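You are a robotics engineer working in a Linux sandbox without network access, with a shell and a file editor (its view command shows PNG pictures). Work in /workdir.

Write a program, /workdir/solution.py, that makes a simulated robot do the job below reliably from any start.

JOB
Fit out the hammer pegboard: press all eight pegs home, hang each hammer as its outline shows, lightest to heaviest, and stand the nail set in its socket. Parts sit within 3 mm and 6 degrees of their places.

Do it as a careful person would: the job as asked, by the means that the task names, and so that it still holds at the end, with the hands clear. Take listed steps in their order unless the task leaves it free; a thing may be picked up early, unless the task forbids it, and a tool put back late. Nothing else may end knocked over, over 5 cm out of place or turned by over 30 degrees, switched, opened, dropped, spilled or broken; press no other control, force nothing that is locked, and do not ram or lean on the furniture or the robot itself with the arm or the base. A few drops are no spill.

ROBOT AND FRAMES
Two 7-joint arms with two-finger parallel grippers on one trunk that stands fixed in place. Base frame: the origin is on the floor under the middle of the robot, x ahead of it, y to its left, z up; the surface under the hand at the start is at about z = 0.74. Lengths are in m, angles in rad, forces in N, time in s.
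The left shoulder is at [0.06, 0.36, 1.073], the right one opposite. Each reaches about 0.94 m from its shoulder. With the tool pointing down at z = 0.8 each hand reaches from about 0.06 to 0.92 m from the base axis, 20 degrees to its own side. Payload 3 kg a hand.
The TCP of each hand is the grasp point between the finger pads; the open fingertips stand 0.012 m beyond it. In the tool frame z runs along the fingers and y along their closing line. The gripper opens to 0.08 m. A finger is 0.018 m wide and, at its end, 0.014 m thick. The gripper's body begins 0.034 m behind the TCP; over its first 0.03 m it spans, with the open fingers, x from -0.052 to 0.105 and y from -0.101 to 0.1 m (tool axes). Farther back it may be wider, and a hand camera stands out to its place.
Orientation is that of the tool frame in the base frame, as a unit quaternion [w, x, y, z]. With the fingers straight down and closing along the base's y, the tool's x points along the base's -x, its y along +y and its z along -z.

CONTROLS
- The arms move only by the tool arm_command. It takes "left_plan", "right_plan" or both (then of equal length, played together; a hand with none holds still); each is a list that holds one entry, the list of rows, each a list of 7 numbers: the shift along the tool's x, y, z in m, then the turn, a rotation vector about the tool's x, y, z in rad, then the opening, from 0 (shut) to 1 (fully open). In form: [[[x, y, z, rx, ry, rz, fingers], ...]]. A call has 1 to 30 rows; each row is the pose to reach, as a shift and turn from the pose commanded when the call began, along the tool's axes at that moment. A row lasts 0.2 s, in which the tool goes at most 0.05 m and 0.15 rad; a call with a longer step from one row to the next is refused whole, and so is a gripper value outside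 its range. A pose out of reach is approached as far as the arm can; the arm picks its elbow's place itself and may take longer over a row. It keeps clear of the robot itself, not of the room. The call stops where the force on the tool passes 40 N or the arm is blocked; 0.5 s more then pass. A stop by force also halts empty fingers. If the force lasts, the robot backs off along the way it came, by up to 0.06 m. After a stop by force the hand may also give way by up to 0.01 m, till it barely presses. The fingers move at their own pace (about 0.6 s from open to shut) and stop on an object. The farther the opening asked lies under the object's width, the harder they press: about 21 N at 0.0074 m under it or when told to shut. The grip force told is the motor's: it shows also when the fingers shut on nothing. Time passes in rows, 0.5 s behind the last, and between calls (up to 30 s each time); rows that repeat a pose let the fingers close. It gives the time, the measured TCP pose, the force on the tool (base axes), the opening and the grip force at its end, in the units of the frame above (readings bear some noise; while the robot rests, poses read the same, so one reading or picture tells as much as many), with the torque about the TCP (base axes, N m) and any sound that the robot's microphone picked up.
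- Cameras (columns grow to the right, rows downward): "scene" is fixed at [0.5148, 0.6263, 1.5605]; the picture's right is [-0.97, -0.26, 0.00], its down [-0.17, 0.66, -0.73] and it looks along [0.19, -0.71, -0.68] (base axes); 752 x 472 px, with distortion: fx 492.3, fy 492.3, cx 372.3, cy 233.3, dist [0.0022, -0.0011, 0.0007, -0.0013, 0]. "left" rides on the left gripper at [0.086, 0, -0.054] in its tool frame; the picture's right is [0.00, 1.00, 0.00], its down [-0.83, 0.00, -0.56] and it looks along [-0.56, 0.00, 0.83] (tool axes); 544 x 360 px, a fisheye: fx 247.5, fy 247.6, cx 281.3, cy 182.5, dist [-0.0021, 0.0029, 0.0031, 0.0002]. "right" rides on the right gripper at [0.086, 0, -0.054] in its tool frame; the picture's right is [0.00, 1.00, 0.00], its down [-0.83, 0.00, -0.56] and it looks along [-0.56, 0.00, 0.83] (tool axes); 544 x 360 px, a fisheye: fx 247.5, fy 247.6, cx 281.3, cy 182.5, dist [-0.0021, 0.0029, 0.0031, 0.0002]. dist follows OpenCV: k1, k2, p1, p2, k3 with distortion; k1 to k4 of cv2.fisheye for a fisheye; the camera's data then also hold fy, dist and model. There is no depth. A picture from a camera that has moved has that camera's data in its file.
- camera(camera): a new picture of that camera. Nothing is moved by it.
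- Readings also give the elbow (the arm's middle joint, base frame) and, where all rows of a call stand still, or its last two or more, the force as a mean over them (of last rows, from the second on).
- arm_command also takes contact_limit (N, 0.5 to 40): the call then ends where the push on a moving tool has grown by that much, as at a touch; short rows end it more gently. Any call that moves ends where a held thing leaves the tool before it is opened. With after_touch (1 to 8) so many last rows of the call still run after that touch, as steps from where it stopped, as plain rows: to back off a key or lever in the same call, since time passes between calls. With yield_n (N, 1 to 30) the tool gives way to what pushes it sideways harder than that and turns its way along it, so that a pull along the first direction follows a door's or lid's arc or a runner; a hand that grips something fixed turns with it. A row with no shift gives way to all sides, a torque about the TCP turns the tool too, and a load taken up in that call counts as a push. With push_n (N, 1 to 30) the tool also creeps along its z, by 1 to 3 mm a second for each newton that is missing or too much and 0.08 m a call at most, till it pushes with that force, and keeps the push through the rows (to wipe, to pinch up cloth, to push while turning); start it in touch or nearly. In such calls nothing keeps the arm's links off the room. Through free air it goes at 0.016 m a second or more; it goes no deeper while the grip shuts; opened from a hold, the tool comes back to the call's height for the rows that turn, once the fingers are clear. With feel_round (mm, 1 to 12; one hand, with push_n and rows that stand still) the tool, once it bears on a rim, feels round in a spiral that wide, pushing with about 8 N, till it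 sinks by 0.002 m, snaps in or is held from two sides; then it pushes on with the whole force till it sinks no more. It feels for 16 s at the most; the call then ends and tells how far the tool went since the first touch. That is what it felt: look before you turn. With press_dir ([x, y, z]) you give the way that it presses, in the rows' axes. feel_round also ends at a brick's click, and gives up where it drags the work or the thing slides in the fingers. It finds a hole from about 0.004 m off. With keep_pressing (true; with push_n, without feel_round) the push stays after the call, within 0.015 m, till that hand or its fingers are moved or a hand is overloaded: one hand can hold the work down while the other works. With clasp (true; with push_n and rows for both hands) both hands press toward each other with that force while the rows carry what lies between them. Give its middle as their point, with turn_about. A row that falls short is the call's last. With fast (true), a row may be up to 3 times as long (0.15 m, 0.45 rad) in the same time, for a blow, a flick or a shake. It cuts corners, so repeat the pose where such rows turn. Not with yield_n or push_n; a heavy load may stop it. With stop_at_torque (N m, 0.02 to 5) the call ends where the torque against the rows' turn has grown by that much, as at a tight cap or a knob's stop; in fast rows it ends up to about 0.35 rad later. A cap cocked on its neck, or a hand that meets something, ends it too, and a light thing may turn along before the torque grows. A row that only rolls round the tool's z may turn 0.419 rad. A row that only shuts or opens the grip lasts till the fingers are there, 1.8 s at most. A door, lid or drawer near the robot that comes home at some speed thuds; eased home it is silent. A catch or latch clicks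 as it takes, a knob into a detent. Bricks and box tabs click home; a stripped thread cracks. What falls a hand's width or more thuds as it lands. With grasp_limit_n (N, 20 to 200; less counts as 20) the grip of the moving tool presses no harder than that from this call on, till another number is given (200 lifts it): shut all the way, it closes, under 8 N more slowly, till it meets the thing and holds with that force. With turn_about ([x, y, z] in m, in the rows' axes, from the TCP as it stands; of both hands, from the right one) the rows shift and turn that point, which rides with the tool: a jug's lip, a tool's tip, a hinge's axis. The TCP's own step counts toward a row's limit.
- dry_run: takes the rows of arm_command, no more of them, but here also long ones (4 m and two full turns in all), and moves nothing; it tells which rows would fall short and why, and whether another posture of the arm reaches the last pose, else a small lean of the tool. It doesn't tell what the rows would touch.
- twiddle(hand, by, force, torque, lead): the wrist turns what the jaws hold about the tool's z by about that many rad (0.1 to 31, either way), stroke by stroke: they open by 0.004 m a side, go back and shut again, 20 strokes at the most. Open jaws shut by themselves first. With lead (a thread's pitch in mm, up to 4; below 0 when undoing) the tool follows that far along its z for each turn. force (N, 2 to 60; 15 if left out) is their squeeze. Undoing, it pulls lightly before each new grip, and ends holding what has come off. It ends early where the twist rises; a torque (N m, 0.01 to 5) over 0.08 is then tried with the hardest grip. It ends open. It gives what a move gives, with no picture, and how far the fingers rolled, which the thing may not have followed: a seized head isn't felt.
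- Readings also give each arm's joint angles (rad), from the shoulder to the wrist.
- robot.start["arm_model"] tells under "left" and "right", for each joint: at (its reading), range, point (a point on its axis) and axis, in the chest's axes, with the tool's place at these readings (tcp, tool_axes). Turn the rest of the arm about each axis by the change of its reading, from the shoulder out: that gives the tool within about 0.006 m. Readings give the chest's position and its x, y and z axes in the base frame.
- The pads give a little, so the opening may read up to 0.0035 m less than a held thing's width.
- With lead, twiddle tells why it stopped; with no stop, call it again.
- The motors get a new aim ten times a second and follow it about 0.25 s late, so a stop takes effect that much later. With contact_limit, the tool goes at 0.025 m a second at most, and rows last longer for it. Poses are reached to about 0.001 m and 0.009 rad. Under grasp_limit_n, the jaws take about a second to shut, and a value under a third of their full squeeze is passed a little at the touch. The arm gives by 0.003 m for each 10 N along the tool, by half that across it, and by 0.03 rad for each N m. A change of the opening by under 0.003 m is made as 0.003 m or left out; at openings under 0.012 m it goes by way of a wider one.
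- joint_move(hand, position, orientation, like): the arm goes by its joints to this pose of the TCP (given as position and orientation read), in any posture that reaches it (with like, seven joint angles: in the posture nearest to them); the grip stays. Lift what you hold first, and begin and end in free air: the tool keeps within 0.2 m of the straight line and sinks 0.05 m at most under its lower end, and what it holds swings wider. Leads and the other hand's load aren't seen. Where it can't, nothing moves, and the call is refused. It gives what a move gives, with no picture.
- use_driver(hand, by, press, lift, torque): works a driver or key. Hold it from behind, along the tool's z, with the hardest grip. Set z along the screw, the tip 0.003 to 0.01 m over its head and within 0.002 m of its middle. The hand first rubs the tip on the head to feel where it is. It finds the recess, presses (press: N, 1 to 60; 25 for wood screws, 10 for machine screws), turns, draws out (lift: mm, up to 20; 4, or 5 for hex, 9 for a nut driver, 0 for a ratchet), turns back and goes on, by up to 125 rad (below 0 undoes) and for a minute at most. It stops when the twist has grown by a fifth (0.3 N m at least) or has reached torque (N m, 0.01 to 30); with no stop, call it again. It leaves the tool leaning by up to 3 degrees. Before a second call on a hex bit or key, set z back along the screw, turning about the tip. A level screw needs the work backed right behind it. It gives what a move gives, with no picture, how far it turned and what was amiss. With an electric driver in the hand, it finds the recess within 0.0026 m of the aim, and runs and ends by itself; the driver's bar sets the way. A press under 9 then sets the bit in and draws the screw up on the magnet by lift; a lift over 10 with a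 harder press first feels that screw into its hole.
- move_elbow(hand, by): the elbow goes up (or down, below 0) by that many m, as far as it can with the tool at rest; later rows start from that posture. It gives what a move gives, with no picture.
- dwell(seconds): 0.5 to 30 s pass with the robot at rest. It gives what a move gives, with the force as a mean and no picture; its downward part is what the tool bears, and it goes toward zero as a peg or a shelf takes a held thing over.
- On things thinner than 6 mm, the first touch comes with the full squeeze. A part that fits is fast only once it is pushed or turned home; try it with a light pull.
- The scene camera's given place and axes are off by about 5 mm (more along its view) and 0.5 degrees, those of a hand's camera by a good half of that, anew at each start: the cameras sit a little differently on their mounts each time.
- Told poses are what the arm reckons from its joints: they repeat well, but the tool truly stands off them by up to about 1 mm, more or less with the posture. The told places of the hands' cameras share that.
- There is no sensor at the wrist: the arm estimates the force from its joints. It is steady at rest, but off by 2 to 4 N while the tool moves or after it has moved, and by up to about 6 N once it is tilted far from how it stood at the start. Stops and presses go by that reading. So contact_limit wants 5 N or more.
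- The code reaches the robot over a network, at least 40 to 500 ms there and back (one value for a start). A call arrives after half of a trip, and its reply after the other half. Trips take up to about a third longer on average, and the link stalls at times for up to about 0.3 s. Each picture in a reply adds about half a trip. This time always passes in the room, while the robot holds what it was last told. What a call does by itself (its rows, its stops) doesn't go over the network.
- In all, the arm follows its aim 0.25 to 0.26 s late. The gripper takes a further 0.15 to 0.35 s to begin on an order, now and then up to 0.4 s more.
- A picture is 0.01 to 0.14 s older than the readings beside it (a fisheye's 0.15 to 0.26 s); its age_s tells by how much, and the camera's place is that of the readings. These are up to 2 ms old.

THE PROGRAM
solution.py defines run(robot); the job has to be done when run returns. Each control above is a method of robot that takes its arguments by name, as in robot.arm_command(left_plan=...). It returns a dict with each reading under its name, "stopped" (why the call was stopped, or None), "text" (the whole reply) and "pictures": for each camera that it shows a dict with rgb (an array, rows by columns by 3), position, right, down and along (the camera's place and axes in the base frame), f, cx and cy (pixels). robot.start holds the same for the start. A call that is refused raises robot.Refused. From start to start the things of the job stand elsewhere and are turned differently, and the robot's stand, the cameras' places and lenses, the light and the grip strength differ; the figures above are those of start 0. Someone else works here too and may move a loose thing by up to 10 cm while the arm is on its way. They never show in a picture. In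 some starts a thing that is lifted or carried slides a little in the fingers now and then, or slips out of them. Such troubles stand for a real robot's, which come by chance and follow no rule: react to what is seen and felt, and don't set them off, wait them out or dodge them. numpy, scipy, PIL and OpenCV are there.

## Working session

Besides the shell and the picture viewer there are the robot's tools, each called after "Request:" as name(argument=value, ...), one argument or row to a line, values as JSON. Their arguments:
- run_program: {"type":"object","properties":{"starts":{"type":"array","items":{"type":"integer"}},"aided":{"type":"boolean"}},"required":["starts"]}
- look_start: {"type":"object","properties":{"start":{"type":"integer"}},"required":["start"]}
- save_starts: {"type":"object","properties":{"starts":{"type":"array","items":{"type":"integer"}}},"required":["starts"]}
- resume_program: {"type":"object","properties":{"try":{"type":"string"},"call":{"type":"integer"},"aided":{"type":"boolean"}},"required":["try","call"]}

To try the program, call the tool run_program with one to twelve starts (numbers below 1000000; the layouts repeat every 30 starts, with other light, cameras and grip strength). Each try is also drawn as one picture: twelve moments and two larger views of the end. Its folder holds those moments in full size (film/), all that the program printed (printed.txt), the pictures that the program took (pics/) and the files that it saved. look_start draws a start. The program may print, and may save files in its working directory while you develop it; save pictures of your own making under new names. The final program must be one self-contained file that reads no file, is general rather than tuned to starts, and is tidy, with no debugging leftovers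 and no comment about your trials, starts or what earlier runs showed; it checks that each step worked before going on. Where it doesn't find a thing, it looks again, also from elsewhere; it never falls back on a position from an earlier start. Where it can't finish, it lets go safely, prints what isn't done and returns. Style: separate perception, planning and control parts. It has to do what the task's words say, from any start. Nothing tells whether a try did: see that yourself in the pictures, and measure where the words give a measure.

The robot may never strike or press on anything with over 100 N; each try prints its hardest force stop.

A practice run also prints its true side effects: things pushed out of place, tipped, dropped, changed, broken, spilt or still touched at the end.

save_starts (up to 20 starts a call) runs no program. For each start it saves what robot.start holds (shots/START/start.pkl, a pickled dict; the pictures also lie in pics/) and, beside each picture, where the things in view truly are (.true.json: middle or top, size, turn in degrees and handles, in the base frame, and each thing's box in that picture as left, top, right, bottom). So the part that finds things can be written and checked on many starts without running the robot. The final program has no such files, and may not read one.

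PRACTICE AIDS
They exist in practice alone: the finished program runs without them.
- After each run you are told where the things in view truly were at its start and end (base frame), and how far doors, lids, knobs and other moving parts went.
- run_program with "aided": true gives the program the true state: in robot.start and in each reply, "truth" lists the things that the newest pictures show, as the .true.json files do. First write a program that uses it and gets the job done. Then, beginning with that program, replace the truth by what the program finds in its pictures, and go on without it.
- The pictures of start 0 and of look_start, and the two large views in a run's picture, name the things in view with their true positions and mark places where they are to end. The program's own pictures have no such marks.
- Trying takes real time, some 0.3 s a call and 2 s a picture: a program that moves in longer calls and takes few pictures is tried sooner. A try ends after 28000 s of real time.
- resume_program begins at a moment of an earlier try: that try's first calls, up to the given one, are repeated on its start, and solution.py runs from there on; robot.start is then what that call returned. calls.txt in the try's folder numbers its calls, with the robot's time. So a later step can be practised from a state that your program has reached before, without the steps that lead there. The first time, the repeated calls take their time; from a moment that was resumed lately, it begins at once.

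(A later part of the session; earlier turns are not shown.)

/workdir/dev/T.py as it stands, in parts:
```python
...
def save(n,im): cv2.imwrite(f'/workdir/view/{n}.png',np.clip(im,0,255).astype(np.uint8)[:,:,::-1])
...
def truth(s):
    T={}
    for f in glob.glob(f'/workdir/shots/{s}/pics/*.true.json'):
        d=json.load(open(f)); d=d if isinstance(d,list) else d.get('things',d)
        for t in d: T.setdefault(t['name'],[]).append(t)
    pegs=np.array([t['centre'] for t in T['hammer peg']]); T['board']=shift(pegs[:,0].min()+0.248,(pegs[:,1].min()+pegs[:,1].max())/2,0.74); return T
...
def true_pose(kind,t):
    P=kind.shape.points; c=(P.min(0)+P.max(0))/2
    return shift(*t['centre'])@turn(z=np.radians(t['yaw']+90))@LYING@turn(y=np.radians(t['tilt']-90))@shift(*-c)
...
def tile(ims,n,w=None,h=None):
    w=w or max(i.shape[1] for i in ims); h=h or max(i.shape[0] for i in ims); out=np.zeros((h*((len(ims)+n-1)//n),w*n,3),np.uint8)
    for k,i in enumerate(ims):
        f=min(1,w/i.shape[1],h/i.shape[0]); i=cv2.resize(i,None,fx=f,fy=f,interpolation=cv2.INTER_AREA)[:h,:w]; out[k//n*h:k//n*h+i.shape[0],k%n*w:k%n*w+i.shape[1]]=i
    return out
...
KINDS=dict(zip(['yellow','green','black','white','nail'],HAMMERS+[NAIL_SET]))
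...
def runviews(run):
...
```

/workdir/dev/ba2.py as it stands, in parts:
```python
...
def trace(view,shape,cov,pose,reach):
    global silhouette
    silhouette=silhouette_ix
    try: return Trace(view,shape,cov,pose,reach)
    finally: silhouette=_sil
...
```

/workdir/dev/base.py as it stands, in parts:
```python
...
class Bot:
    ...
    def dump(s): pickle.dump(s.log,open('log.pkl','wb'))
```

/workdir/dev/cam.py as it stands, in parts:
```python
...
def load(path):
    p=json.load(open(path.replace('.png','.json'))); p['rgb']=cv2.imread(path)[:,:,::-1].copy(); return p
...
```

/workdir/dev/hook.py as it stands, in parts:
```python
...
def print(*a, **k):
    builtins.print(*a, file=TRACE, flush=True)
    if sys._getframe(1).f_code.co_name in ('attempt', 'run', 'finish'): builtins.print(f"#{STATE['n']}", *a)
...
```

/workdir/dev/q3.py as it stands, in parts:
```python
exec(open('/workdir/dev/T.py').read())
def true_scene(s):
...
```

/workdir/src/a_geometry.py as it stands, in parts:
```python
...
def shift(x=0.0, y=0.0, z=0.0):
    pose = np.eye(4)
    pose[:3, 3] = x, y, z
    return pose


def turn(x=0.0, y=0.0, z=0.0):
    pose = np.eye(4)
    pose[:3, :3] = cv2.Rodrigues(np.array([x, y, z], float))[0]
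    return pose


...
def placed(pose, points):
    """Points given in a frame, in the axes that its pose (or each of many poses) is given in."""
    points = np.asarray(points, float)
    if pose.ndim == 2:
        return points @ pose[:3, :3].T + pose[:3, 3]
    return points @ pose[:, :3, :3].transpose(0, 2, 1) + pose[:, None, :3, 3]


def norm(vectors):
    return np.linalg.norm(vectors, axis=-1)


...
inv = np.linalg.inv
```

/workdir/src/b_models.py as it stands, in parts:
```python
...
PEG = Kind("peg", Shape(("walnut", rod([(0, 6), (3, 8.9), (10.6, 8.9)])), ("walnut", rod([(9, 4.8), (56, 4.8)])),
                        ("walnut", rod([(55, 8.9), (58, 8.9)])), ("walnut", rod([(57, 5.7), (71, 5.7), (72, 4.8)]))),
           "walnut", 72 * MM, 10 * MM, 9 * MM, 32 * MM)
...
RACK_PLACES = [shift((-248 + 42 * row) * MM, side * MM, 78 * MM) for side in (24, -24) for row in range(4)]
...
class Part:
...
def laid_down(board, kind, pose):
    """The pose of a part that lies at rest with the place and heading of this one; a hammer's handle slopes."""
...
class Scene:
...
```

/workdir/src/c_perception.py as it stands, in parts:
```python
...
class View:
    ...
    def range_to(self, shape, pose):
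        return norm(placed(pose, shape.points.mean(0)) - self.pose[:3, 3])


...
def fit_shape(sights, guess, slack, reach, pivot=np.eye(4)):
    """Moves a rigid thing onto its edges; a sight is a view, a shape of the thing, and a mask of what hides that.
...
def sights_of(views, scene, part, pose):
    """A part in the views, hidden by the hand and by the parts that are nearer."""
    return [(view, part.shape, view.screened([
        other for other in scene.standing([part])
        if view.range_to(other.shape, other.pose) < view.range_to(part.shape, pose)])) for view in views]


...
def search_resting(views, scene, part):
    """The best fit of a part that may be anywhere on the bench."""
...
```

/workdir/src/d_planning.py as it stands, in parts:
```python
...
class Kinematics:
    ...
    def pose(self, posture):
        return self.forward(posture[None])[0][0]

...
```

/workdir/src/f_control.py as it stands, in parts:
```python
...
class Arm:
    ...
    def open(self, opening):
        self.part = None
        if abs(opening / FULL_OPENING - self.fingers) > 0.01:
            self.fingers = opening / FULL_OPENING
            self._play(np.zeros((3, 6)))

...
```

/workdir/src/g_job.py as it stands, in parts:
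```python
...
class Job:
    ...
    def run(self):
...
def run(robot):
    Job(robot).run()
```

```bash
cd /workdir && cp -r src dev/src_018 && cat dev/T.py dev/show.sh dev/sb.sh dev/fin.py && ls runs | tail -20 && dev/sb.sh 018
```

```text
import sys,pickle,json,glob,time
for f in sorted(glob.glob('/workdir/src/[a-z]_*.py')): exec(compile(open(f).read(),f,'exec'))
np.set_printoptions(precision=4,suppress=True,linewidth=200)
def start(s): return pickle.load(open(f'/workdir/shots/{s}/start.pkl','rb'))
def save(n,im): cv2.imwrite(f'/workdir/view/{n}.png',np.clip(im,0,255).astype(np.uint8)[:,:,::-1])
def toolpose(S,h):
    q=S[h+'_orientation']; T=shift(*S[h+'_position']); T[:3,:3]=Rotation.from_quat([q[1],q[2],q[3],q[0]]).as_matrix(); return T
MOUNT0=shift(0.0861,0,-0.0542); MOUNT0[:3,:3]=Rotation.from_matrix(np.array([[0,1,0],[-0.8268,0,-0.5625],[-0.5625,0,0.8268]]).T).as_matrix()
def truth(s):
    T={}
    for f in glob.glob(f'/workdir/shots/{s}/pics/*.true.json'):
        d=json.load(open(f)); d=d if isinstance(d,list) else d.get('things',d)
        for t in d: T.setdefault(t['name'],[]).append(t)
    pegs=np.array([t['centre'] for t in T['hammer peg']]); T['board']=shift(pegs[:,0].min()+0.248,(pegs[:,1].min()+pegs[:,1].max())/2,0.74); return T
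LYING=turn(y=np.pi/2)
def true_pose(kind,t):
    P=kind.shape.points; c=(P.min(0)+P.max(0))/2
    return shift(*t['centre'])@turn(z=np.radians(t['yaw']+90))@LYING@turn(y=np.radians(t['tilt']-90))@shift(*-c)
def overlay(view,items,box=None,k=3,gamma=0.8):
    if box is None:
        uv=np.vstack([view.pixels(placed(p,s.points)) for s,p in items]); box=np.r_[np.maximum(uv.min(0)-12,0),np.minimum(uv.max(0)+12,view.rgb.shape[1::-1])].astype(int)
    im=cv2.resize(view.rgb[box[1]:box[3],box[0]:box[2]],None,fx=k,fy=k,interpolation=cv2.INTER_CUBIC); im=np.ascontiguousarray(255*(np.clip(im,0,255)/255)**gamma).astype(np.uint8)
    for s,p in items:
        _,uv,n,_=silhouette(view,s,p)
        for u in (uv-box[:2]+0.5)*k-0.5: cv2.circle(im,tuple(np.int32(u*8)),6,(0,255,255),-1,cv2.LINE_AA,3)
    return im
def tile(ims,n,w=None,h=None):
    w=w or max(i.shape[1] for i in ims); h=h or max(i.shape[0] for i in ims); out=np.zeros((h*((len(ims)+n-1)//n),w*n,3),np.uint8)
    for k,i in enumerate(ims):
        f=min(1,w/i.shape[1],h/i.shape[0]); i=cv2.resize(i,None,fx=f,fy=f,interpolation=cv2.INTER_AREA)[:h,:w]; out[k//n*h:k//n*h+i.shape[0],k%n*w:k%n*w+i.shape[1]]=i
    return out
def logviews(run,s):
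    S=start(s); M={h:calibrate_mount(S['pictures'][h],MOUNT0) for h in('left','right')}
    out=[]
    for tag,h,p,R,tr in pickle.load(open(f'/workdir/runs/{run}/log.pkl','rb')):
        v=View(p,told_camera_pose(p)) if h=='scene' else hand_view(p,toolpose(R,h),M[h],R[h+'_opening'])
        v.tag,v.hand,v.read,v.truth=tag,h,R,tr; v.tool=None if h=='scene' else toolpose(R,h); out.append(v)
    return out
KINDS=dict(zip(['yellow','green','black','white','nail'],HAMMERS+[NAIL_SET]))
def ortho(v,frame,xr,yr,res,grid=0.01,gamma=0.8):
    # picture: columns along -y, rows along -x of the frame
    xs=np.arange(xr[1],xr[0],-res); ys=np.arange(yr[1],yr[0],-res); X,Y=np.meshgrid(xs,ys,indexing='ij'); P=placed(frame,np.stack([X,Y,0*X],-1))
    vs=v if isinstance(v,list) else [v]
    im=np.mean([cv2.remap(w.rgb,np.float32(w.pixels(P)),None,cv2.INTER_CUBIC) for w in vs],0); im=np.ascontiguousarray(255*(np.clip(im,0,255)/255)**gamma).astype(np.uint8)
    for t in np.arange(np.ceil(yr[0]/grid)*grid,yr[1],grid):
        u=int((yr[1]-t)/res); cv2.line(im,(u,0),(u,6),(0,0,255)); cv2.putText(im,f'{t*1000:.0f}',(u-10,16),0,0.33,(0,0,255))
    for t in np.arange(np.ceil(xr[0]/grid)*grid,xr[1],grid):
        u=int((xr[1]-t)/res); cv2.line(im,(0,u),(6,u),(0,0,255)); cv2.putText(im,f'{t*1000:.0f}',(8,u+3),0,0.33,(0,0,255))
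    return im
def runviews(run):
    import os
    S,L=pickle.load(open(glob.glob(f'/workdir/runs/{run}*/log.pkl')[0],'rb'))
    M={h:calibrate_mount(S['pictures'][h],inv(toolpose(S,h))@told_camera_pose(S['pictures'][h])) for h in('left','right')}
    out={}; R=S
    for i,(n,kw,r) in enumerate(L):
        if 'left_position' in r and n!='camera': R=r
        if n=='camera':
            h=kw['camera']; p=r['pictures'][h]
            v=View(p,told_camera_pose(p)) if h=='scene' else hand_view(p,toolpose(R,h),M[h],R[h+'_opening'])
            v.hand,v.read,v.truth=h,R,r.get('truth'); v.tool=None if h=='scene' else toolpose(R,h); out[i+1]=v
    return S,L,out
#!/bin/sh
awk -v a=$2 -v b=$3 '/^  #/{n=substr($1,2)+0} n>=a&&n<=b' /workdir/runs/$1/trace.txt | cut -c1-${4:-190} | sed "s/  */ /g; s/{'contact_limit': \([0-9.]*\)}/CL\1/; s/the force on the tool changed by as much as was asked/TOUCH/; s/ dq 0.0.//" | uniq
#!/bin/sh
# setbacks of runs
for d in /workdir/runs/$1*; do echo "== $d"; awk '/^  #/{n=$1} /^(peg [0-9]|[0-9]+ oz|nail set|last look|finding|clearing|Not done|Done|Traceback|calls)/{print n, $0} /LOST|FOUND|thud|passed its limit|left the/{if(n!="")print n, substr($0,1,170)}' $d/trace.txt | uniq -f1 -c | cut -c5-200; done
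# final true poses from the text of run_program is not saved; summarise traces instead
import sys,glob,re
for d in sorted(glob.glob(f'/workdir/runs/{sys.argv[1]}*')):
    t=open(d+'/trace.txt').read()
    print(d.split('/')[-1], 'mis', re.findall(r'misplacement (\S+)',t)[8:], 'held', min(map(float,re.findall(r'fit_held \w+ s=(\S+)',t))), 'board', min(map(float,re.findall(r'fit_board s=(\S+)',t))))
015_start1
016_start2
017_start130
017_start212
017_start334
017_start467
017_start588
017_start656
018_start1020
018_start10214
018_start11236
018_start12259
018_start2041
018_start3063
018_start4085
018_start5107
018_start6128
018_start7149
018_start8171
018_start9193
== /workdir/runs/018_start1020
  1 #305 update black LOST 
  1 #305 12 oz straight claw hammer: it is not where it was
  1 #312 update black FOUND 
  1 #342 12 oz straight claw hammer: things lie otherwise than they did
  1 #350 12 oz straight claw hammer: no grasp takes it home
  1 #469 Done: the pegs, the hammers and the nail set are home.
  1 #469 calls 469 t 971.2 cpu 100.188800667
== /workdir/runs/018_start10214
  1 #412 Done: the pegs, the hammers and the nail set are home.
  1 #412 calls 412 t 877.0 cpu 67.293927834
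== /workdir/runs/018_start11236
  1 #431 Done: the pegs, the hammers and the nail set are home.
  1 #431 calls 431 t 865.4 cpu 83.857429111
== /workdir/runs/018_start12259
  7 #297 8 oz curved claw hammer: it doesn't show in the hand as it should
  7 #318 12 oz straight claw hammer: it doesn't show in the hand as it should
  7 #339 16 oz cross peen hammer: it doesn't show in the hand as it should
  7 #360 nail set: it doesn't show in the hand as it should
  7 #381 last look: it doesn't show in the hand as it should
  7 #402 8 oz curved claw hammer: it doesn't show in the hand as it should
  7 #423 12 oz straight claw hammer: it doesn't show in the hand as it should
  7 #444 16 oz cross peen hammer: it doesn't show in the hand as it should
  7 #465 nail set: it doesn't show in the hand as it should
  7 #486 last look: it doesn't show in the hand as it should
 14 #507 clearing the hands: it doesn't show in the hand as it should
  1 #546 Not done: 8 oz curved claw hammer, 12 oz straight claw hammer, 16 oz cross peen hammer, nail set.
  1 #546 calls 548 t 1056.4 cpu 417.433698898
== /workdir/runs/018_start2041
  1 #423 Done: the pegs, the hammers and the nail set are home.
  1 #423 calls 423 t 796.7 cpu 70.117913467
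== /workdir/runs/018_start3063
  1 #311 12 oz straight claw hammer: things lie otherwise than they did
  1 #408 Done: the pegs, the hammers and the nail set are home.
  1 #408 calls 408 t 834.7 cpu 90.065683784
== /workdir/runs/018_start4085
  1 #329 12 oz straight claw hammer: things lie otherwise than they did
  1 #427 Done: the pegs, the hammers and the nail set are home.
  1 #427 calls 427 t 835.4 cpu 90.696840731
== /workdir/runs/018_start5107
  1 #389 Done: the pegs, the hammers and the nail set are home.
  1 #389 calls 389 t 721.6 cpu 85.606159998
== /workdir/runs/018_start6128
  1 #294 12 oz straight claw hammer: things lie otherwise than they did
  1 #355 nail set: things lie otherwise than they did
  1 #395 Done: the pegs, the hammers and the nail set are home.
  1 #395 calls 395 t 770.1 cpu 90.919822193
== /workdir/runs/018_start7149
  1 #287 update green LOST 
  1 #287 8 oz curved claw hammer: it is not where it was
  1 #294 update green FOUND 
  1 #301 update green LOST 
  1 #301 8 oz curved claw hammer: it is not where it was
  1 #308 update green FOUND 
  1 #315 update green LOST 
  1 #315 8 oz curved claw hammer: it is not where it was
  1 #322 update green FOUND 
  1 #329 update green LOST 
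  1 #329 8 oz curved claw hammer: it is not where it was
  1 #336 update green FOUND 
  1 #343 update green LOST 
  1 #343 8 oz curved claw hammer: it is not where it was
  1 #350 update green FOUND 
  1 #485 Done: the pegs, the hammers and the nail set are home.
  1 #485 calls 485 t 978.2 cpu 102.939366629
== /workdir/runs/018_start8171
  1 #276 12 oz straight claw hammer: things lie otherwise than they did
  1 #403 Done: the pegs, the hammers and the nail set are home.
  1 #403 calls 403 t 804.9 cpu 85.79263542
== /workdir/runs/018_start9193
  1 #355 nail set: things lie otherwise than they did
  1 #395 Done: the pegs, the hammers and the nail set are home.
  1 #395 calls 395 t 789.5 cpu 71.624095319
```

```bash
cd /workdir && grep -n -E "^seen|^update|^search_resting|^plan_|^best_choice|^fit_held (gr|ye|bl|wh|red)" runs/018_start7149/trace.txt | cut -c1-170 | head -120
```

```text
2:search_resting yellow s=0.83 v=1.00  (2.4s)
3:search_resting green s=0.85 v=1.00  (2.7s)
4:search_resting black s=0.85 v=1.00  (3.7s)
5:search_resting white s=0.66 v=1.00  (4.0s)
6:search_resting red s=0.88 v=1.00  (2.7s)
7:seen 
8:update yellow FOUND 
9:update green FOUND 
10:update black FOUND 
11:update white FOUND 
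12:update red FOUND 
20:seen ['ye 0.81/1.00', 'gr 0.75/0.90', 'bl 0.72/0.94', 'wh 0.78/0.95', 're 0.89/0.66']
21:update yellow [-0.3  0.3  0.8 -0.1  0.1 -0.1] 
22:plan_fetch left walnut cost 0.60 (2.7s)
29:search_resting yellow s=0.72 v=1.00  (1.0s)
30:search_resting green s=0.78 v=0.88  (1.3s)
31:seen ['wa 0.95/1.00', 'ye 0.59/1.00', 'gr 0.70/0.94', 'bl 0.00/0.00', 'wh 0.94/0.13', 're 0.90/1.00']
32:update walnut [ 2.3  0.4  0.  -0.  -0.   0. ] 
55:plan_fetch left walnut cost 0.58 (2.5s)
60:search_resting yellow s=0.71 v=1.00  (1.0s)
61:search_resting green s=0.73 v=0.84  (1.2s)
62:search_resting black s=0.65 v=1.00  (2.2s)
63:seen ['wa 0.87/1.00', 'ye 0.69/1.00', 'gr 0.63/0.91', 'bl 0.68/1.00', 'wh 0.92/0.74', 're 0.93/0.21']
64:update walnut [ 1.2 -0.4 -0.  -0.  -0.   0. ] 
87:plan_fetch left walnut cost 0.67 (2.2s)
92:search_resting yellow s=0.69 v=0.58  (0.7s)
93:seen ['wa 0.88/1.00', 'ye 0.69/0.58', 'gr 0.00/0.00', 'bl 0.82/0.61', 'wh 0.90/0.80', 're 0.00/0.00']
94:update walnut [ 1.1 -1.3 -0.  -0.  -0.   0. ] 
117:plan_fetch left walnut cost 0.51 (1.5s)
122:search_resting green s=0.76 v=0.82  (0.8s)
123:search_resting black s=0.66 v=0.76  (1.5s)
124:seen ['wa 0.84/1.00', 'ye 0.84/0.98', 'gr 0.61/0.87', 'bl 0.62/0.82', 'wh 0.83/1.00', 're 0.88/0.49']
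125:update walnut [ 0.9 -0.6 -0.  -0.  -0.   0. ] 
126:update green [-11.   18.4 -16.4   4.5   3.2  -1. ] 
149:plan_fetch left walnut cost 0.63 (1.9s)
154:seen ['wa 0.87/1.00', 'ye 0.73/0.49', 'gr 0.00/0.00', 'bl 0.79/0.55', 'wh 0.87/0.88', 're 0.00/0.00']
155:update walnut [ 1.3 -1.4  0.  -0.  -0.   0. ] 
156:update black [-20.2 -39.4  13.9   2.5  -1.4   8.7] 
179:plan_fetch left walnut cost 0.43 (1.0s)
183:search_resting green s=0.61 v=0.74  (0.6s)
184:search_resting black s=0.68 v=0.69  (1.5s)
185:seen ['wa 0.81/1.00', 'ye 0.83/1.00', 'gr 0.66/0.68', 'bl 0.40/0.75', 'wh 0.85/1.00', 're 0.00/0.00']
186:update walnut [ 1.3 -0.7  0.  -0.  -0.   0. ] 
187:update black [ 25.6  35.1 -15.7  -2.1   1.3  -8.7] 
209:plan_fetch right walnut cost 1.42 (1.1s)
219:seen ['wa 1.00/1.00', 'ye 0.75/0.51', 'gr 0.29/0.18', 'bl 0.77/0.58', 'wh 0.90/0.82', 're 0.00/0.00']
220:update walnut [ 1.5 -0.3  0.  -0.  -0.   0. ] 
245:plan_fetch right walnut cost 0.89 (0.7s)
251:search_resting green s=0.68 v=0.51  (1.1s)
252:seen ['wa 0.92/1.00', 'ye 0.76/1.00', 'gr 0.39/0.95', 'bl 0.75/0.92', 'wh 0.94/0.86', 're 0.76/0.30']
253:update walnut [ 1.9  0.1  0.  -0.  -0.   0. ] 
254:update green [-13.7  20.8  20.6  -7.   -5.1   6. ] 
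280:plan_fetch None (0.3s)
281:plan_relay right cost 1.20 (2.3s)
290:search_resting green s=0.00 v=0.00  (0.1s)
291:seen ['ye 0.97/0.61', 'gr 0.21/0.66', 'bl 0.00/0.00', 'wh 0.00/0.00', 're 1.00/0.13']
292:update yellow [ 0.  -0.6 -1.   0.  -0.  -0. ] 
302:fit_held yellow s=0.96 v=0.63 moved [ 0.5  0.  -0.2 -0.1 -0.7 -0.3]  (0.1s)
307:plan_fetch left yellow cost 0.75 (0.6s)
315:search_resting black s=0.67 v=0.75  (1.5s)
316:seen ['ye 0.91/0.88', 'gr 0.74/0.55', 'bl 0.66/0.82', 'wh 0.87/0.93', 're 0.00/0.00']
317:update yellow [-0.  -0.9  1.2  0.3 -0.   0. ] 
318:update green [-4.7 12.7 12.1 -2.8 -0.6 -1.6] 
331:fit_held yellow s=0.95 v=0.49 moved [ 0.8 -0.5 -0.2 -0.3  0.4  2.8]  (0.1s)
342:plan_fetch right green cost 1.95 (1.0s)
351:search_resting green s=0.50 v=0.69  (0.8s)
352:search_resting white s=0.68 v=0.42  (0.7s)
353:seen ['gr 0.10/0.88', 'bl 0.00/0.00', 'wh 0.68/0.42', 're 0.92/0.85']
354:update green LOST 
361:search_resting green s=0.71 v=0.72  (0.9s)
362:seen ['bl 0.83/1.00', 'wh 0.79/1.00', 're 0.00/0.00']
363:update green FOUND 
364:plan_fetch right green cost 0.55 (0.8s)
370:search_resting green s=0.21 v=0.84  (0.7s)
371:search_resting white s=0.83 v=0.46  (0.9s)
372:seen ['gr 0.16/0.95', 'bl 1.00/0.12', 'wh 0.61/0.73', 're 0.76/1.00']
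373:update green LOST 
374:update white [-29.1 -56.2  -7.5  -1.2   2.4  19. ] 
381:search_resting green s=0.69 v=0.73  (0.8s)
382:search_resting white s=0.78 v=1.00  (1.4s)
383:seen ['bl 0.80/1.00', 'wh 0.28/1.00', 're 0.00/0.00']
384:update green FOUND 
385:update white [ 45.2  43.3  10.6   1.3  -2.4 -18.9] 
386:plan_fetch right green cost 0.55 (1.0s)
392:search_resting green s=0.21 v=0.85  (0.8s)
393:seen ['gr 0.17/0.94', 'bl 0.00/0.00', 'wh 0.73/0.62', 're 0.86/1.00']
394:update green LOST 
395:update white [  0.1 -12.5  -0.1   2.8  -0.   -0. ] 
402:search_resting green s=0.65 v=0.73  (0.7s)
403:seen ['bl 0.82/1.00', 'wh 0.81/1.00', 're 0.00/0.00']
404:update green FOUND 
405:update white [ 0.  12.7 -0.6 -2.9  0.  -0.1] 
406:plan_fetch right green cost 0.55 (0.8s)
412:search_resting green s=0.23 v=0.85  (0.9s)
413:search_resting white s=0.71 v=0.73  (1.2s)
414:seen ['gr 0.25/0.95', 'bl 1.00/0.16', 'wh 0.70/0.72', 're 0.92/1.00']
415:update green LOST 
422:search_resting green s=0.63 v=0.74  (1.0s)
423:seen ['bl 0.79/1.00', 'wh 0.78/1.00', 're 0.00/0.00']
424:update green FOUND 
425:plan_fetch right green cost 0.56 (1.1s)
431:search_resting green s=0.22 v=0.84  (0.7s)
432:search_resting white s=0.77 v=0.37  (0.9s)
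433:seen ['gr 0.16/0.94', 'bl 1.00/0.11', 'wh 0.64/0.74', 're 0.74/1.00']
434:update green LOST 
441:search_resting green s=0.67 v=0.77  (0.8s)
442:seen ['bl 0.80/1.00', 'wh 0.81/1.00', 're 0.00/0.00']
443:update green FOUND 
444:plan_fetch right green cost 0.75 (0.8s)
450:seen ['gr 0.89/0.89', 'bl 0.00/0.00', 'wh 0.00/0.00', 're 0.97/0.89']
451:update green [-0.   3.4 -0.8 -2.2 -0.   0. ] 
464:fit_held green s=0.87 v=0.57 moved [ 4.4  0.   5.8 -0.5 10.6  0.2]  (0.5s)
475:plan_fetch left black cost 0.74 (0.6s)
484:search_resting white s=0.69 v=0.89  (1.1s)
485:seen ['bl 0.87/0.90', 'wh 0.70/0.89', 're 0.00/0.00']
486:update black [0.  1.2 2.8 0.2 0.  0. ] 
498:fit_held black s=0.86 v=0.63 moved [ 2.2  0.   0.4 -0.   1.3 -0. ]  (0.1s)
509:plan_fetch right white cost 1.11 (0.7s)
518:seen ['wh 0.87/0.87', 're 0.00/0.00']
519:update white [-0.  -0.1  0.5  0.3  0.   0. ] 
```

```bash
cd /workdir && ls shots | tr '\n' ' '; ls runs/018_start7149; cat > dev/v1.py <<'E'
exec(open('/workdir/dev/T.py').read())
S,L,V=runviews('018_start7149')
ks=[k for k in V if 240<=k<=360]; print(list(V))
ims=[]
for k in ks[:12]:
    im=np.ascontiguousarray(np.clip(255*(V[k].rgb/255)**0.8,0,255).astype(np.uint8)); cv2.putText(im,f'{k} {V[k].hand}',(10,20),0,0.6,(255,0,0),2); ims.append(im)
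save('a',tile(ims,3))
E
python3 dev/v1.py
```

```text
0 1 10 11 12 13 14 15 16 17 18 19 2 20 21 22 23 24 25 26 27 28 29 3 4 5 6 7 8 9 calls.txt
film
film.png
log.pkl
pics
printed.txt
solution.py
trace.txt
[2, 4, 8, 14, 22, 33, 41, 47, 58, 66, 72, 83, 91, 97, 108, 116, 122, 133, 141, 146, 156, 164, 175, 188, 196, 203, 217, 225, 235, 245, 258, 271, 279, 289, 296, 303, 310, 317, 324, 331, 338, 345, 352, 359, 372, 380, 390, 402, 410, 420, 435, 443, 450, 463, 469, 477, 483]
```

Request:
save_starts(
  starts=[1020,2041,3063,4085,5107,6128,7149,8171,9193,10214,11236,12259,130,212,334,467,588,656],
)

```text
shots/1020: start.pkl, pics/000_scene.true.json, pics/000_right.true.json, pics/000_left.true.json
shots/2041: start.pkl, pics/000_scene.true.json, pics/000_right.true.json, pics/000_left.true.json
shots/3063: start.pkl, pics/000_scene.true.json, pics/000_right.true.json, pics/000_left.true.json
shots/4085: start.pkl, pics/000_scene.true.json, pics/000_right.true.json, pics/000_left.true.json
shots/5107: start.pkl, pics/000_scene.true.json, pics/000_right.true.json, pics/000_left.true.json
shots/6128: start.pkl, pics/000_scene.true.json, pics/000_right.true.json, pics/000_left.true.json
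shots/7149: start.pkl, pics/000_scene.true.json, pics/000_right.true.json, pics/000_left.true.json
shots/8171: start.pkl, pics/000_scene.true.json, pics/000_right.true.json, pics/000_left.true.json
shots/9193: start.pkl, pics/000_scene.true.json, pics/000_right.true.json, pics/000_left.true.json
shots/10214: start.pkl, pics/000_scene.true.json, pics/000_right.true.json, pics/000_left.true.json
shots/11236: start.pkl, pics/000_scene.true.json, pics/000_right.true.json, pics/000_left.true.json
shots/12259: start.pkl, pics/000_scene.true.json, pics/000_right.true.json, pics/000_left.true.json
shots/130: start.pkl, pics/000_scene.true.json, pics/000_right.true.json, pics/000_left.true.json
shots/212: start.pkl, pics/000_scene.true.json, pics/000_right.true.json, pics/000_left.true.json
shots/334: start.pkl, pics/000_scene.true.json, pics/000_right.true.json, pics/000_left.true.json
shots/467: start.pkl, pics/000_scene.true.json, pics/000_right.true.json, pics/000_left.true.json
shots/588: start.pkl, pics/000_scene.true.json, pics/000_right.true.json, pics/000_left.true.json
shots/656: start.pkl, pics/000_scene.true.json, pics/000_right.true.json, pics/000_left.true.json
```

View /workdir/view/a.png

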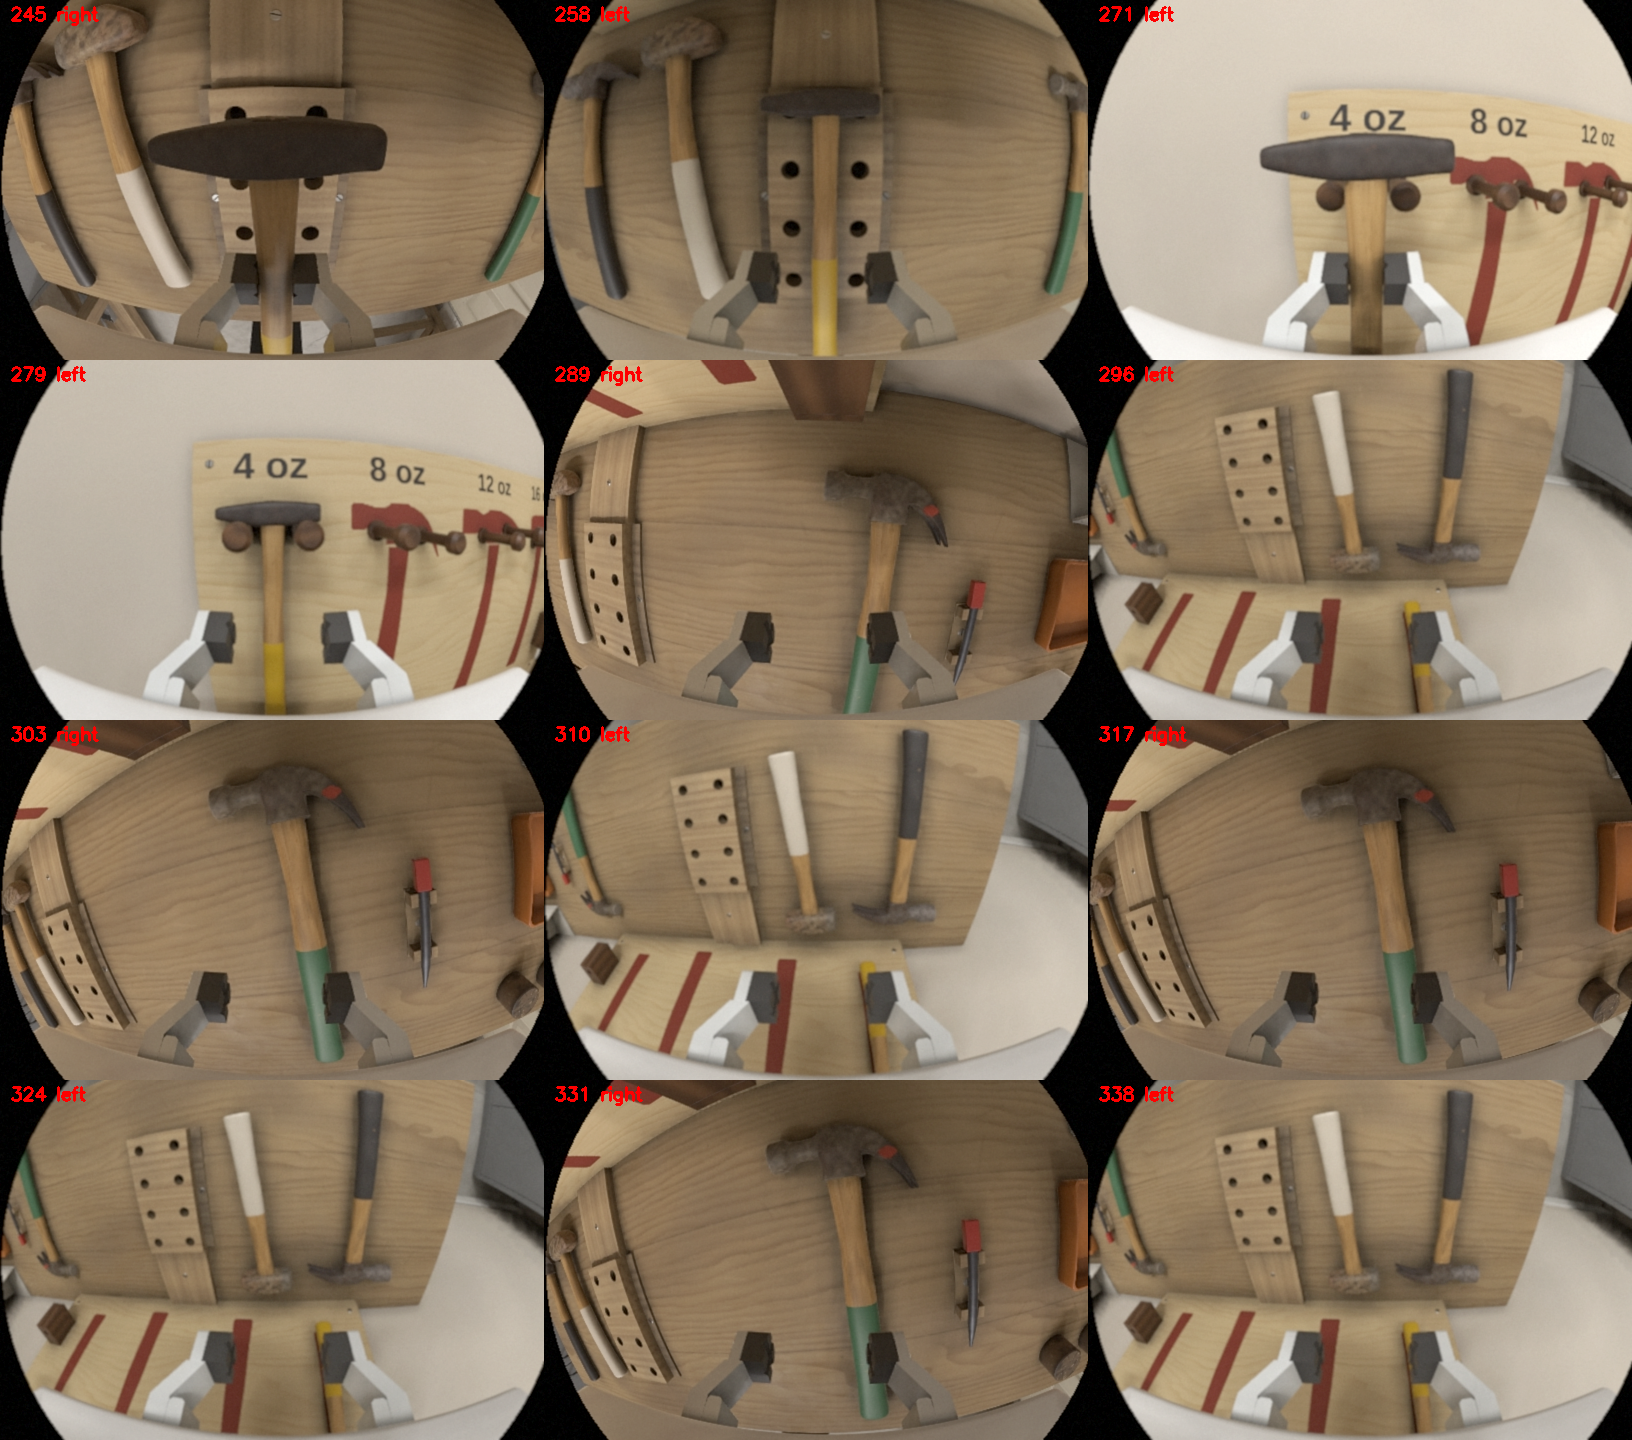

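```bash
cd /workdir && cat dev/ev.py | head -50; python3 - <<'E'
import json
d=json.load(open('/workdir/shots/7149/pics/000_scene.true.json'))
d=d if isinstance(d,list) else d.get('things',d)
for t in d:
    if 'peg' not in t['name'] or 'board' in t['name']: print(t)
E
```

```text
exec(open('/workdir/dev/T.py').read())
import re
def tpose(kind,t):
    P=kind.shape.points; c=(P.min(0)+P.max(0))/2
    if t['tilt']<45: return shift(*t['centre'])@turn(z=np.radians(t['yaw']+90))@shift(*-c)
    return true_pose(kind,t)
def cen(kind,pose): P=kind.shape.points; return placed(pose,(P.min(0)+P.max(0))/2)
def scene_of(v,B):
    parts={}
    for t in v.truth or []:
        if 'hammer peg' in t['name']:
            if t['tilt']>80 and t['centre'][0]>B[0,3]-0.027:
                k=int(np.argmin(abs(HOLES[:,1]+B[1,3]-t['centre'][1]))); p=Part(PEG,B@PEG_HOMES[k],PEG_HOMES[k],True)
            else: k=100+len(parts); p=Part(PEG,shift(*t['centre'])@(shift(z=0.036) if t['tilt']<45 else turn(y=-np.pi/2)@shift(z=0.036)))
            p.t=t; parts[k]=p
        for key,kind in KINDS.items():
            if ('nail set' if key=='nail' else key) in t['name']:
                p=Part(kind,tpose(kind,t)); p.t=t; parts[key]=p
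                if t['tilt']<45 and t['centre'][0]>B[0,3]-0.045: p.home,p.done=kind.home,True
    return Scene(B,list(parts.values())),parts
def marks(run,pat):
    n=0; out=[]
    for l in open(glob.glob(f'/workdir/runs/{run}/trace.txt')[0]):
        if l.startswith('  #'): n=int(l.split()[0][1:])
        m=re.match(pat,l)
        if m: out.append((n+2,m))
    return out
RUNS=['013_start3','014_start0','014_start1','014_start2','014_start11']
U=np.array([1e3,1e3,1e3,57.3,57.3,57.3])
{'name': 'yellow tack hammer', 'centre': [0.71, -0.177, 0.748], 'size': [0.078, 0.018, 0.225], 'yaw': -85.0, 'tilt': 90, 'foot_top_z': [0.739, 0.758], 'box': [384, 300, 489, 348]}
{'name': 'green curved claw hammer', 'centre': [0.688, -0.299, 0.751], 'size': [0.096, 0.023, 0.25], 'yaw': -92.0, 'tilt': 90, 'foot_top_z': [0.739, 0.764], 'box': [381, 343, 509, 399]}
{'name': 'black straight claw hammer', 'centre': [0.693, 0.226, 0.752], 'size': [0.124, 0.026, 0.258], 'yaw': -89.0, 'tilt': 90, 'foot_top_z': [0.737, 0.766], 'box': [327, 192, 420, 227]}
{'name': 'white cross peen hammer', 'centre': [0.714, 0.094, 0.753], 'size': [0.07, 0.032, 0.24], 'yaw': -82.0, 'tilt': 89, 'foot_top_z': [0.733, 0.774], 'box': [350, 220, 441, 261]}
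{'name': 'nail set', 'centre': [0.684, -0.384, 0.756], 'size': [0.011, 0.011, 0.104], 'yaw': -90.0, 'tilt': 90, 'foot_top_z': [0.75, 0.762], 'box': [435, 407, 491, 426]}
```

```bash
cd /workdir && cat > dev/ds.py <<'E'
# dataset of table views with true poses of the untouched tools
exec(open('/workdir/dev/T.py').read())
import re,os
U=np.array([1e3,1e3,1e3,57.3,57.3,57.3])
def dataset(run):
    s=int(run.split('start')[1]); T=truth(s); S,L,V=runviews(run)
    tr=open(f'/workdir/runs/{run}/trace.txt').read()
    m=re.findall(r'fit_board s=\S+ v=\S+ \[([^\]]*)\] yaw (\S+)',tr)[1]
    b=np.array(m[0].split(),float)/1000; B=shift(b[0],b[1],0.74)@turn(z=np.radians(float(m[1])))
    true={}
    for key,kind in KINDS.items():
        for name,ts in T.items():
            if name!='board' and ('nail set' if key=='nail' else key+' ') in name and ('hammer' in name or key=='nail'): true[key]=true_pose(kind,ts[0])
    touched={k:10**6 for k in true}
    for i,(n,kw,r) in enumerate(L):
        for h in('left','right'):
            if n!='camera' and h+'_position' in r:
                for k,p in true.items():
                    q=placed(inv(p),r[h+'_position'])
                    if -KINDS[k].length<q[2]<0.01 and norm(q[:2])<0.02: touched[k]=min(touched[k],i)
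    pegs_taken=[]
    n=0; calls=[]
    for l in tr.split('\n'):
        if l.startswith('  #'): n=int(l.split()[0][1:])
        if l.startswith('seen'): calls.append(n)
    tv=[min(k for k in V if k>c) for c in calls[2:] if any(k>c for k in V)]
    return dict(run=run,S=S,L=L,V=V,B=B,TB=T['board'],true=true,touched=touched,first=[[2,4],[8,14] if 14 in V else sorted(V)[2:4]],table=tv)
def scene_at(D,n):
    parts={k:Part(KINDS[k],p.copy()) for k,p in D['true'].items() if n<D['touched'][k]}
    pegs=[Part(PEG,D['B']@p) for p in RACK_PLACES] if n<200 else []
    return Scene(D['B'],list(parts.values())+pegs),parts
def err(kind,pose,true):
    sp=np.outer([0,-kind.length],[0,0,1]); return 1000*norm(placed(pose,sp)-placed(true,sp)).max()
RUNS=[os.path.basename(d) for d in sorted(glob.glob('/workdir/runs/01[78]_*'))]
E
cat > dev/w1.py <<'E'
exec(open('/workdir/dev/ds.py').read())
from multiprocessing import Pool
def one(run):
    D=dataset(run); out=[]
    for n in sorted(set(D['table']+sum(D['first'],[]))):
        v=D['V'][n]; sc,parts=scene_at(D,n)
        for k,p in parts.items():
            t=p.pose.copy()
            sights=sights_of([v],sc,p,t); middle=shift(z=-p.kind.length/2)
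            flat=fit_shape(sights,laid_down(sc.board,p.kind,t),[0,0.01,0.01,0.06,0,0],12,middle)
            if flat.visible<0.15: continue
            rng=v.range_to(p.shape,t); up=(v.pose[2,3]-t[2,3])/rng
            far=search_resting([v],sc,p)
            out.append((run,n,k,rng,up,flat.visible,flat.support,err(p.kind,flat.pose,t),far.support,far.visible,-1 if far.pose is None else err(p.kind,far.pose,t)))
    return out
if __name__=='__main__':
    R=sum(Pool(2).map(one,RUNS,1),[]); pickle.dump(R,open('/workdir/dev/w1.pkl','wb')); print(len(R))
E
export OMP_NUM_THREADS=1 OPENBLAS_NUM_THREADS=1; time python3 dev/w1.py
```

```text
1188
real	9m13.181s
user	16m52.526s
sys	0m53.852s
```

```bash
cd /workdir && cat > dev/w2.py <<'E'
import pickle,numpy as np,sys
R=pickle.load(open(sys.argv[1],'rb'))
A=np.array([r[3:] for r in R],float); K=np.array([r[2] for r in R])
rng,up,vis,s,e,fs,fv,fe=A.T
for k in ['yellow','green','black','white','nail']:
    for lo,hi in((0,0.2),(0.2,0.28),(0.28,0.36),(0.36,0.45),(0.45,1)):
        m=(K==k)&(rng>=lo)&(rng<hi)&(vis>0.5)
        if m.sum(): print(f'{k:7s}{lo:.2f} n={m.sum():3d} s {np.percentile(s[m],[0,10,50]).round(2)} e {np.percentile(e[m],[50,90,100]).round(1)} | search ok {np.mean((fe[m]>=0)&(fe[m]<10)):.2f} none {np.mean((fe[m]<0)|(fs[m]<0.5)):.2f} false {np.mean((fe[m]>=10)&(fs[m]>=0.5)):.2f} maxfalse {np.max(fs[m]*(fe[m]>=10)):.2f}')
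print('low flat support, visible>0.5:')
for r in R:
    if r[5]>0.5 and (r[6]<0.45 or r[7]>14): print(r[:3],np.round(r[3:],2))
E
python3 dev/w2.py dev/w1.pkl
```

```text
yellow 0.00 n= 20 s [0.85 0.92 0.97] e [1.8 2.8 3.6] | search ok 0.70 none 0.10 false 0.20 maxfalse 0.78
yellow 0.20 n=101 s [0.59 0.71 0.8 ] e [2.2 3.6 5.3] | search ok 0.73 none 0.07 false 0.20 maxfalse 0.88
yellow 0.28 n= 42 s [0.64 0.8  0.87] e [2.3 4.5 6.8] | search ok 0.93 none 0.00 false 0.07 maxfalse 0.88
yellow 0.36 n= 18 s [0.67 0.71 0.78] e [2.6 4.  4.7] | search ok 0.83 none 0.00 false 0.17 maxfalse 0.81
yellow 0.45 n= 36 s [0.71 0.82 0.9 ] e [4.1 6.7 8.2] | search ok 0.86 none 0.00 false 0.14 maxfalse 0.95
green  0.00 n= 26 s [0.8  0.83 0.86] e [2.2 3.4 4.4] | search ok 0.62 none 0.42 false 0.08 maxfalse 0.62
green  0.20 n= 14 s [0.72 0.78 0.87] e [2.1 3.8 4.8] | search ok 0.64 none 0.14 false 0.29 maxfalse 0.63
green  0.28 n= 59 s [0.53 0.62 0.75] e [3.6 6.1 8.4] | search ok 0.53 none 0.02 false 0.46 maxfalse 0.87
green  0.36 n= 50 s [0.48 0.58 0.71] e [ 3.9  7.8 12.4] | search ok 0.46 none 0.04 false 0.50 maxfalse 0.84
green  0.45 n= 61 s [0.58 0.63 0.77] e [ 4.2  8.7 10.4] | search ok 0.64 none 0.00 false 0.36 maxfalse 0.92
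black  0.00 n= 22 s [0.8  0.84 0.91] e [2.6 3.6 4.8] | search ok 0.73 none 0.36 false 0.00 maxfalse 0.50
black  0.20 n=  1 s [0.87 0.87 0.87] e [1.6 1.6 1.6] | search ok 1.00 none 0.00 false 0.00 maxfalse 0.00
black  0.28 n= 53 s [0.5  0.65 0.8 ] e [ 3.1  7.3 25.2] | search ok 0.68 none 0.13 false 0.19 maxfalse 0.88
black  0.36 n= 70 s [0.44 0.5  0.66] e [ 5.5 21.2 28.7] | search ok 0.43 none 0.30 false 0.27 maxfalse 0.95
black  0.45 n= 54 s [0.5  0.59 0.8 ] e [ 5.4 10.1 23.8] | search ok 0.70 none 0.09 false 0.20 maxfalse 0.85
white  0.00 n= 28 s [0.7  0.81 0.89] e [2.1 2.9 5.8] | search ok 0.79 none 0.11 false 0.18 maxfalse 0.65
white  0.20 n=120 s [0.72 0.79 0.87] e [2.  3.3 5.1] | search ok 0.78 none 0.07 false 0.17 maxfalse 1.00
white  0.28 n= 64 s [0.75 0.81 0.86] e [1.9 3.2 4.3] | search ok 0.91 none 0.06 false 0.03 maxfalse 1.00
white  0.36 n= 23 s [0.61 0.66 0.84] e [ 3.1  4.5 35.6] | search ok 0.83 none 0.04 false 0.13 maxfalse 0.86
white  0.45 n= 36 s [0.52 0.63 0.76] e [ 4.1  6.8 10.6] | search ok 0.78 none 0.00 false 0.22 maxfalse 0.89
nail   0.00 n= 40 s [0.76 0.86 0.92] e [1.3 1.9 2.2] | search ok 0.82 none 0.07 false 0.12 maxfalse 0.80
nail   0.20 n=  9 s [0.89 0.9  0.94] e [1.2 1.6 2.8] | search ok 0.67 none 0.00 false 0.33 maxfalse 0.93
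nail   0.28 n= 13 s [0.81 0.83 0.89] e [1.9 3.  3.2] | search ok 0.62 none 0.00 false 0.38 maxfalse 0.95
nail   0.36 n= 50 s [0.85 0.87 0.92] e [3.1 5.5 7.6] | search ok 0.24 none 0.00 false 0.76 maxfalse 1.00
nail   0.45 n= 49 s [0.68 0.8  0.93] e [ 5.3  8.3 13.3] | search ok 0.57 none 0.00 false 0.43 maxfalse 1.00
low flat support, visible>0.5:
('017_start130', 98, 'black') [ 0.41  0.43  0.64  0.55 16.09  0.67  0.64 38.83]
('017_start130', 123, 'black') [ 0.39  0.44  0.54  0.5  21.81  0.82  0.55  3.91]
('017_start130', 177, 'black') [  0.41   0.44   0.62   0.44  21.12   0.37   0.63 240.97]
('017_start212', 124, 'black') [ 0.4   0.44  0.59  0.52 17.85  0.88  0.54 47.99]
('017_start467', 97, 'black') [0.39 0.44 0.7  0.45 9.56 0.7  0.68 3.48]
('017_start467', 125, 'black') [ 0.42  0.41  0.51  0.52 17.13  0.95  0.48 32.31]
('017_start588', 173, 'black') [ 0.41  0.42  0.65  0.5  21.84  0.78  0.55 54.41]
('017_start656', 2, 'black') [ 0.64  0.85  1.    0.66 14.2   0.86  1.    5.92]
('017_start656', 4, 'black') [ 0.82  0.63  1.    0.72 23.84  0.85  1.    5.4 ]
('018_start1020', 49, 'black') [ 0.42  0.41  0.89  0.56 15.09  0.59  0.86  4.06]
('018_start1020', 121, 'black') [ 0.38  0.46  0.51  0.48 22.57  0.81  0.54  2.05]
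('018_start11236', 123, 'black') [ 0.37  0.47  0.53  0.46 28.73  0.8   0.55  6.98]
('018_start12259', 123, 'black') [ 0.38  0.45  0.55  0.56 22.77  0.86  0.56  3.28]
('018_start3063', 122, 'black') [ 0.34  0.5   0.54  0.51 25.16  0.8   0.54  6.91]
('018_start4085', 122, 'black') [ 0.4   0.43  0.58  0.5  19.24  0.8   0.6   3.39]
('018_start5107', 122, 'black') [ 0.42  0.41  0.51  0.55 27.3   0.94  0.48 43.71]
('018_start5107', 175, 'black') [  0.43   0.44   0.59   0.55  15.02   0.3    0.68 287.95]
('018_start7149', 122, 'black') [ 0.35  0.49  0.53  0.5  23.04  0.8   0.56 47.87]
('018_start7149', 303, 'white') [ 0.45  0.36  0.75  0.61 34.12  0.8   0.47 70.54]
('018_start7149', 345, 'white') [ 0.45  0.36  0.73  0.66 35.64  0.74  0.68  2.02]
('018_start8171', 115, 'black') [ 0.44  0.4   0.57  0.53 25.25  0.93  0.54 41.67]
('018_start9193', 177, 'black') [  0.42   0.43   0.7    0.53  14.44   0.49   0.64 244.15]
```

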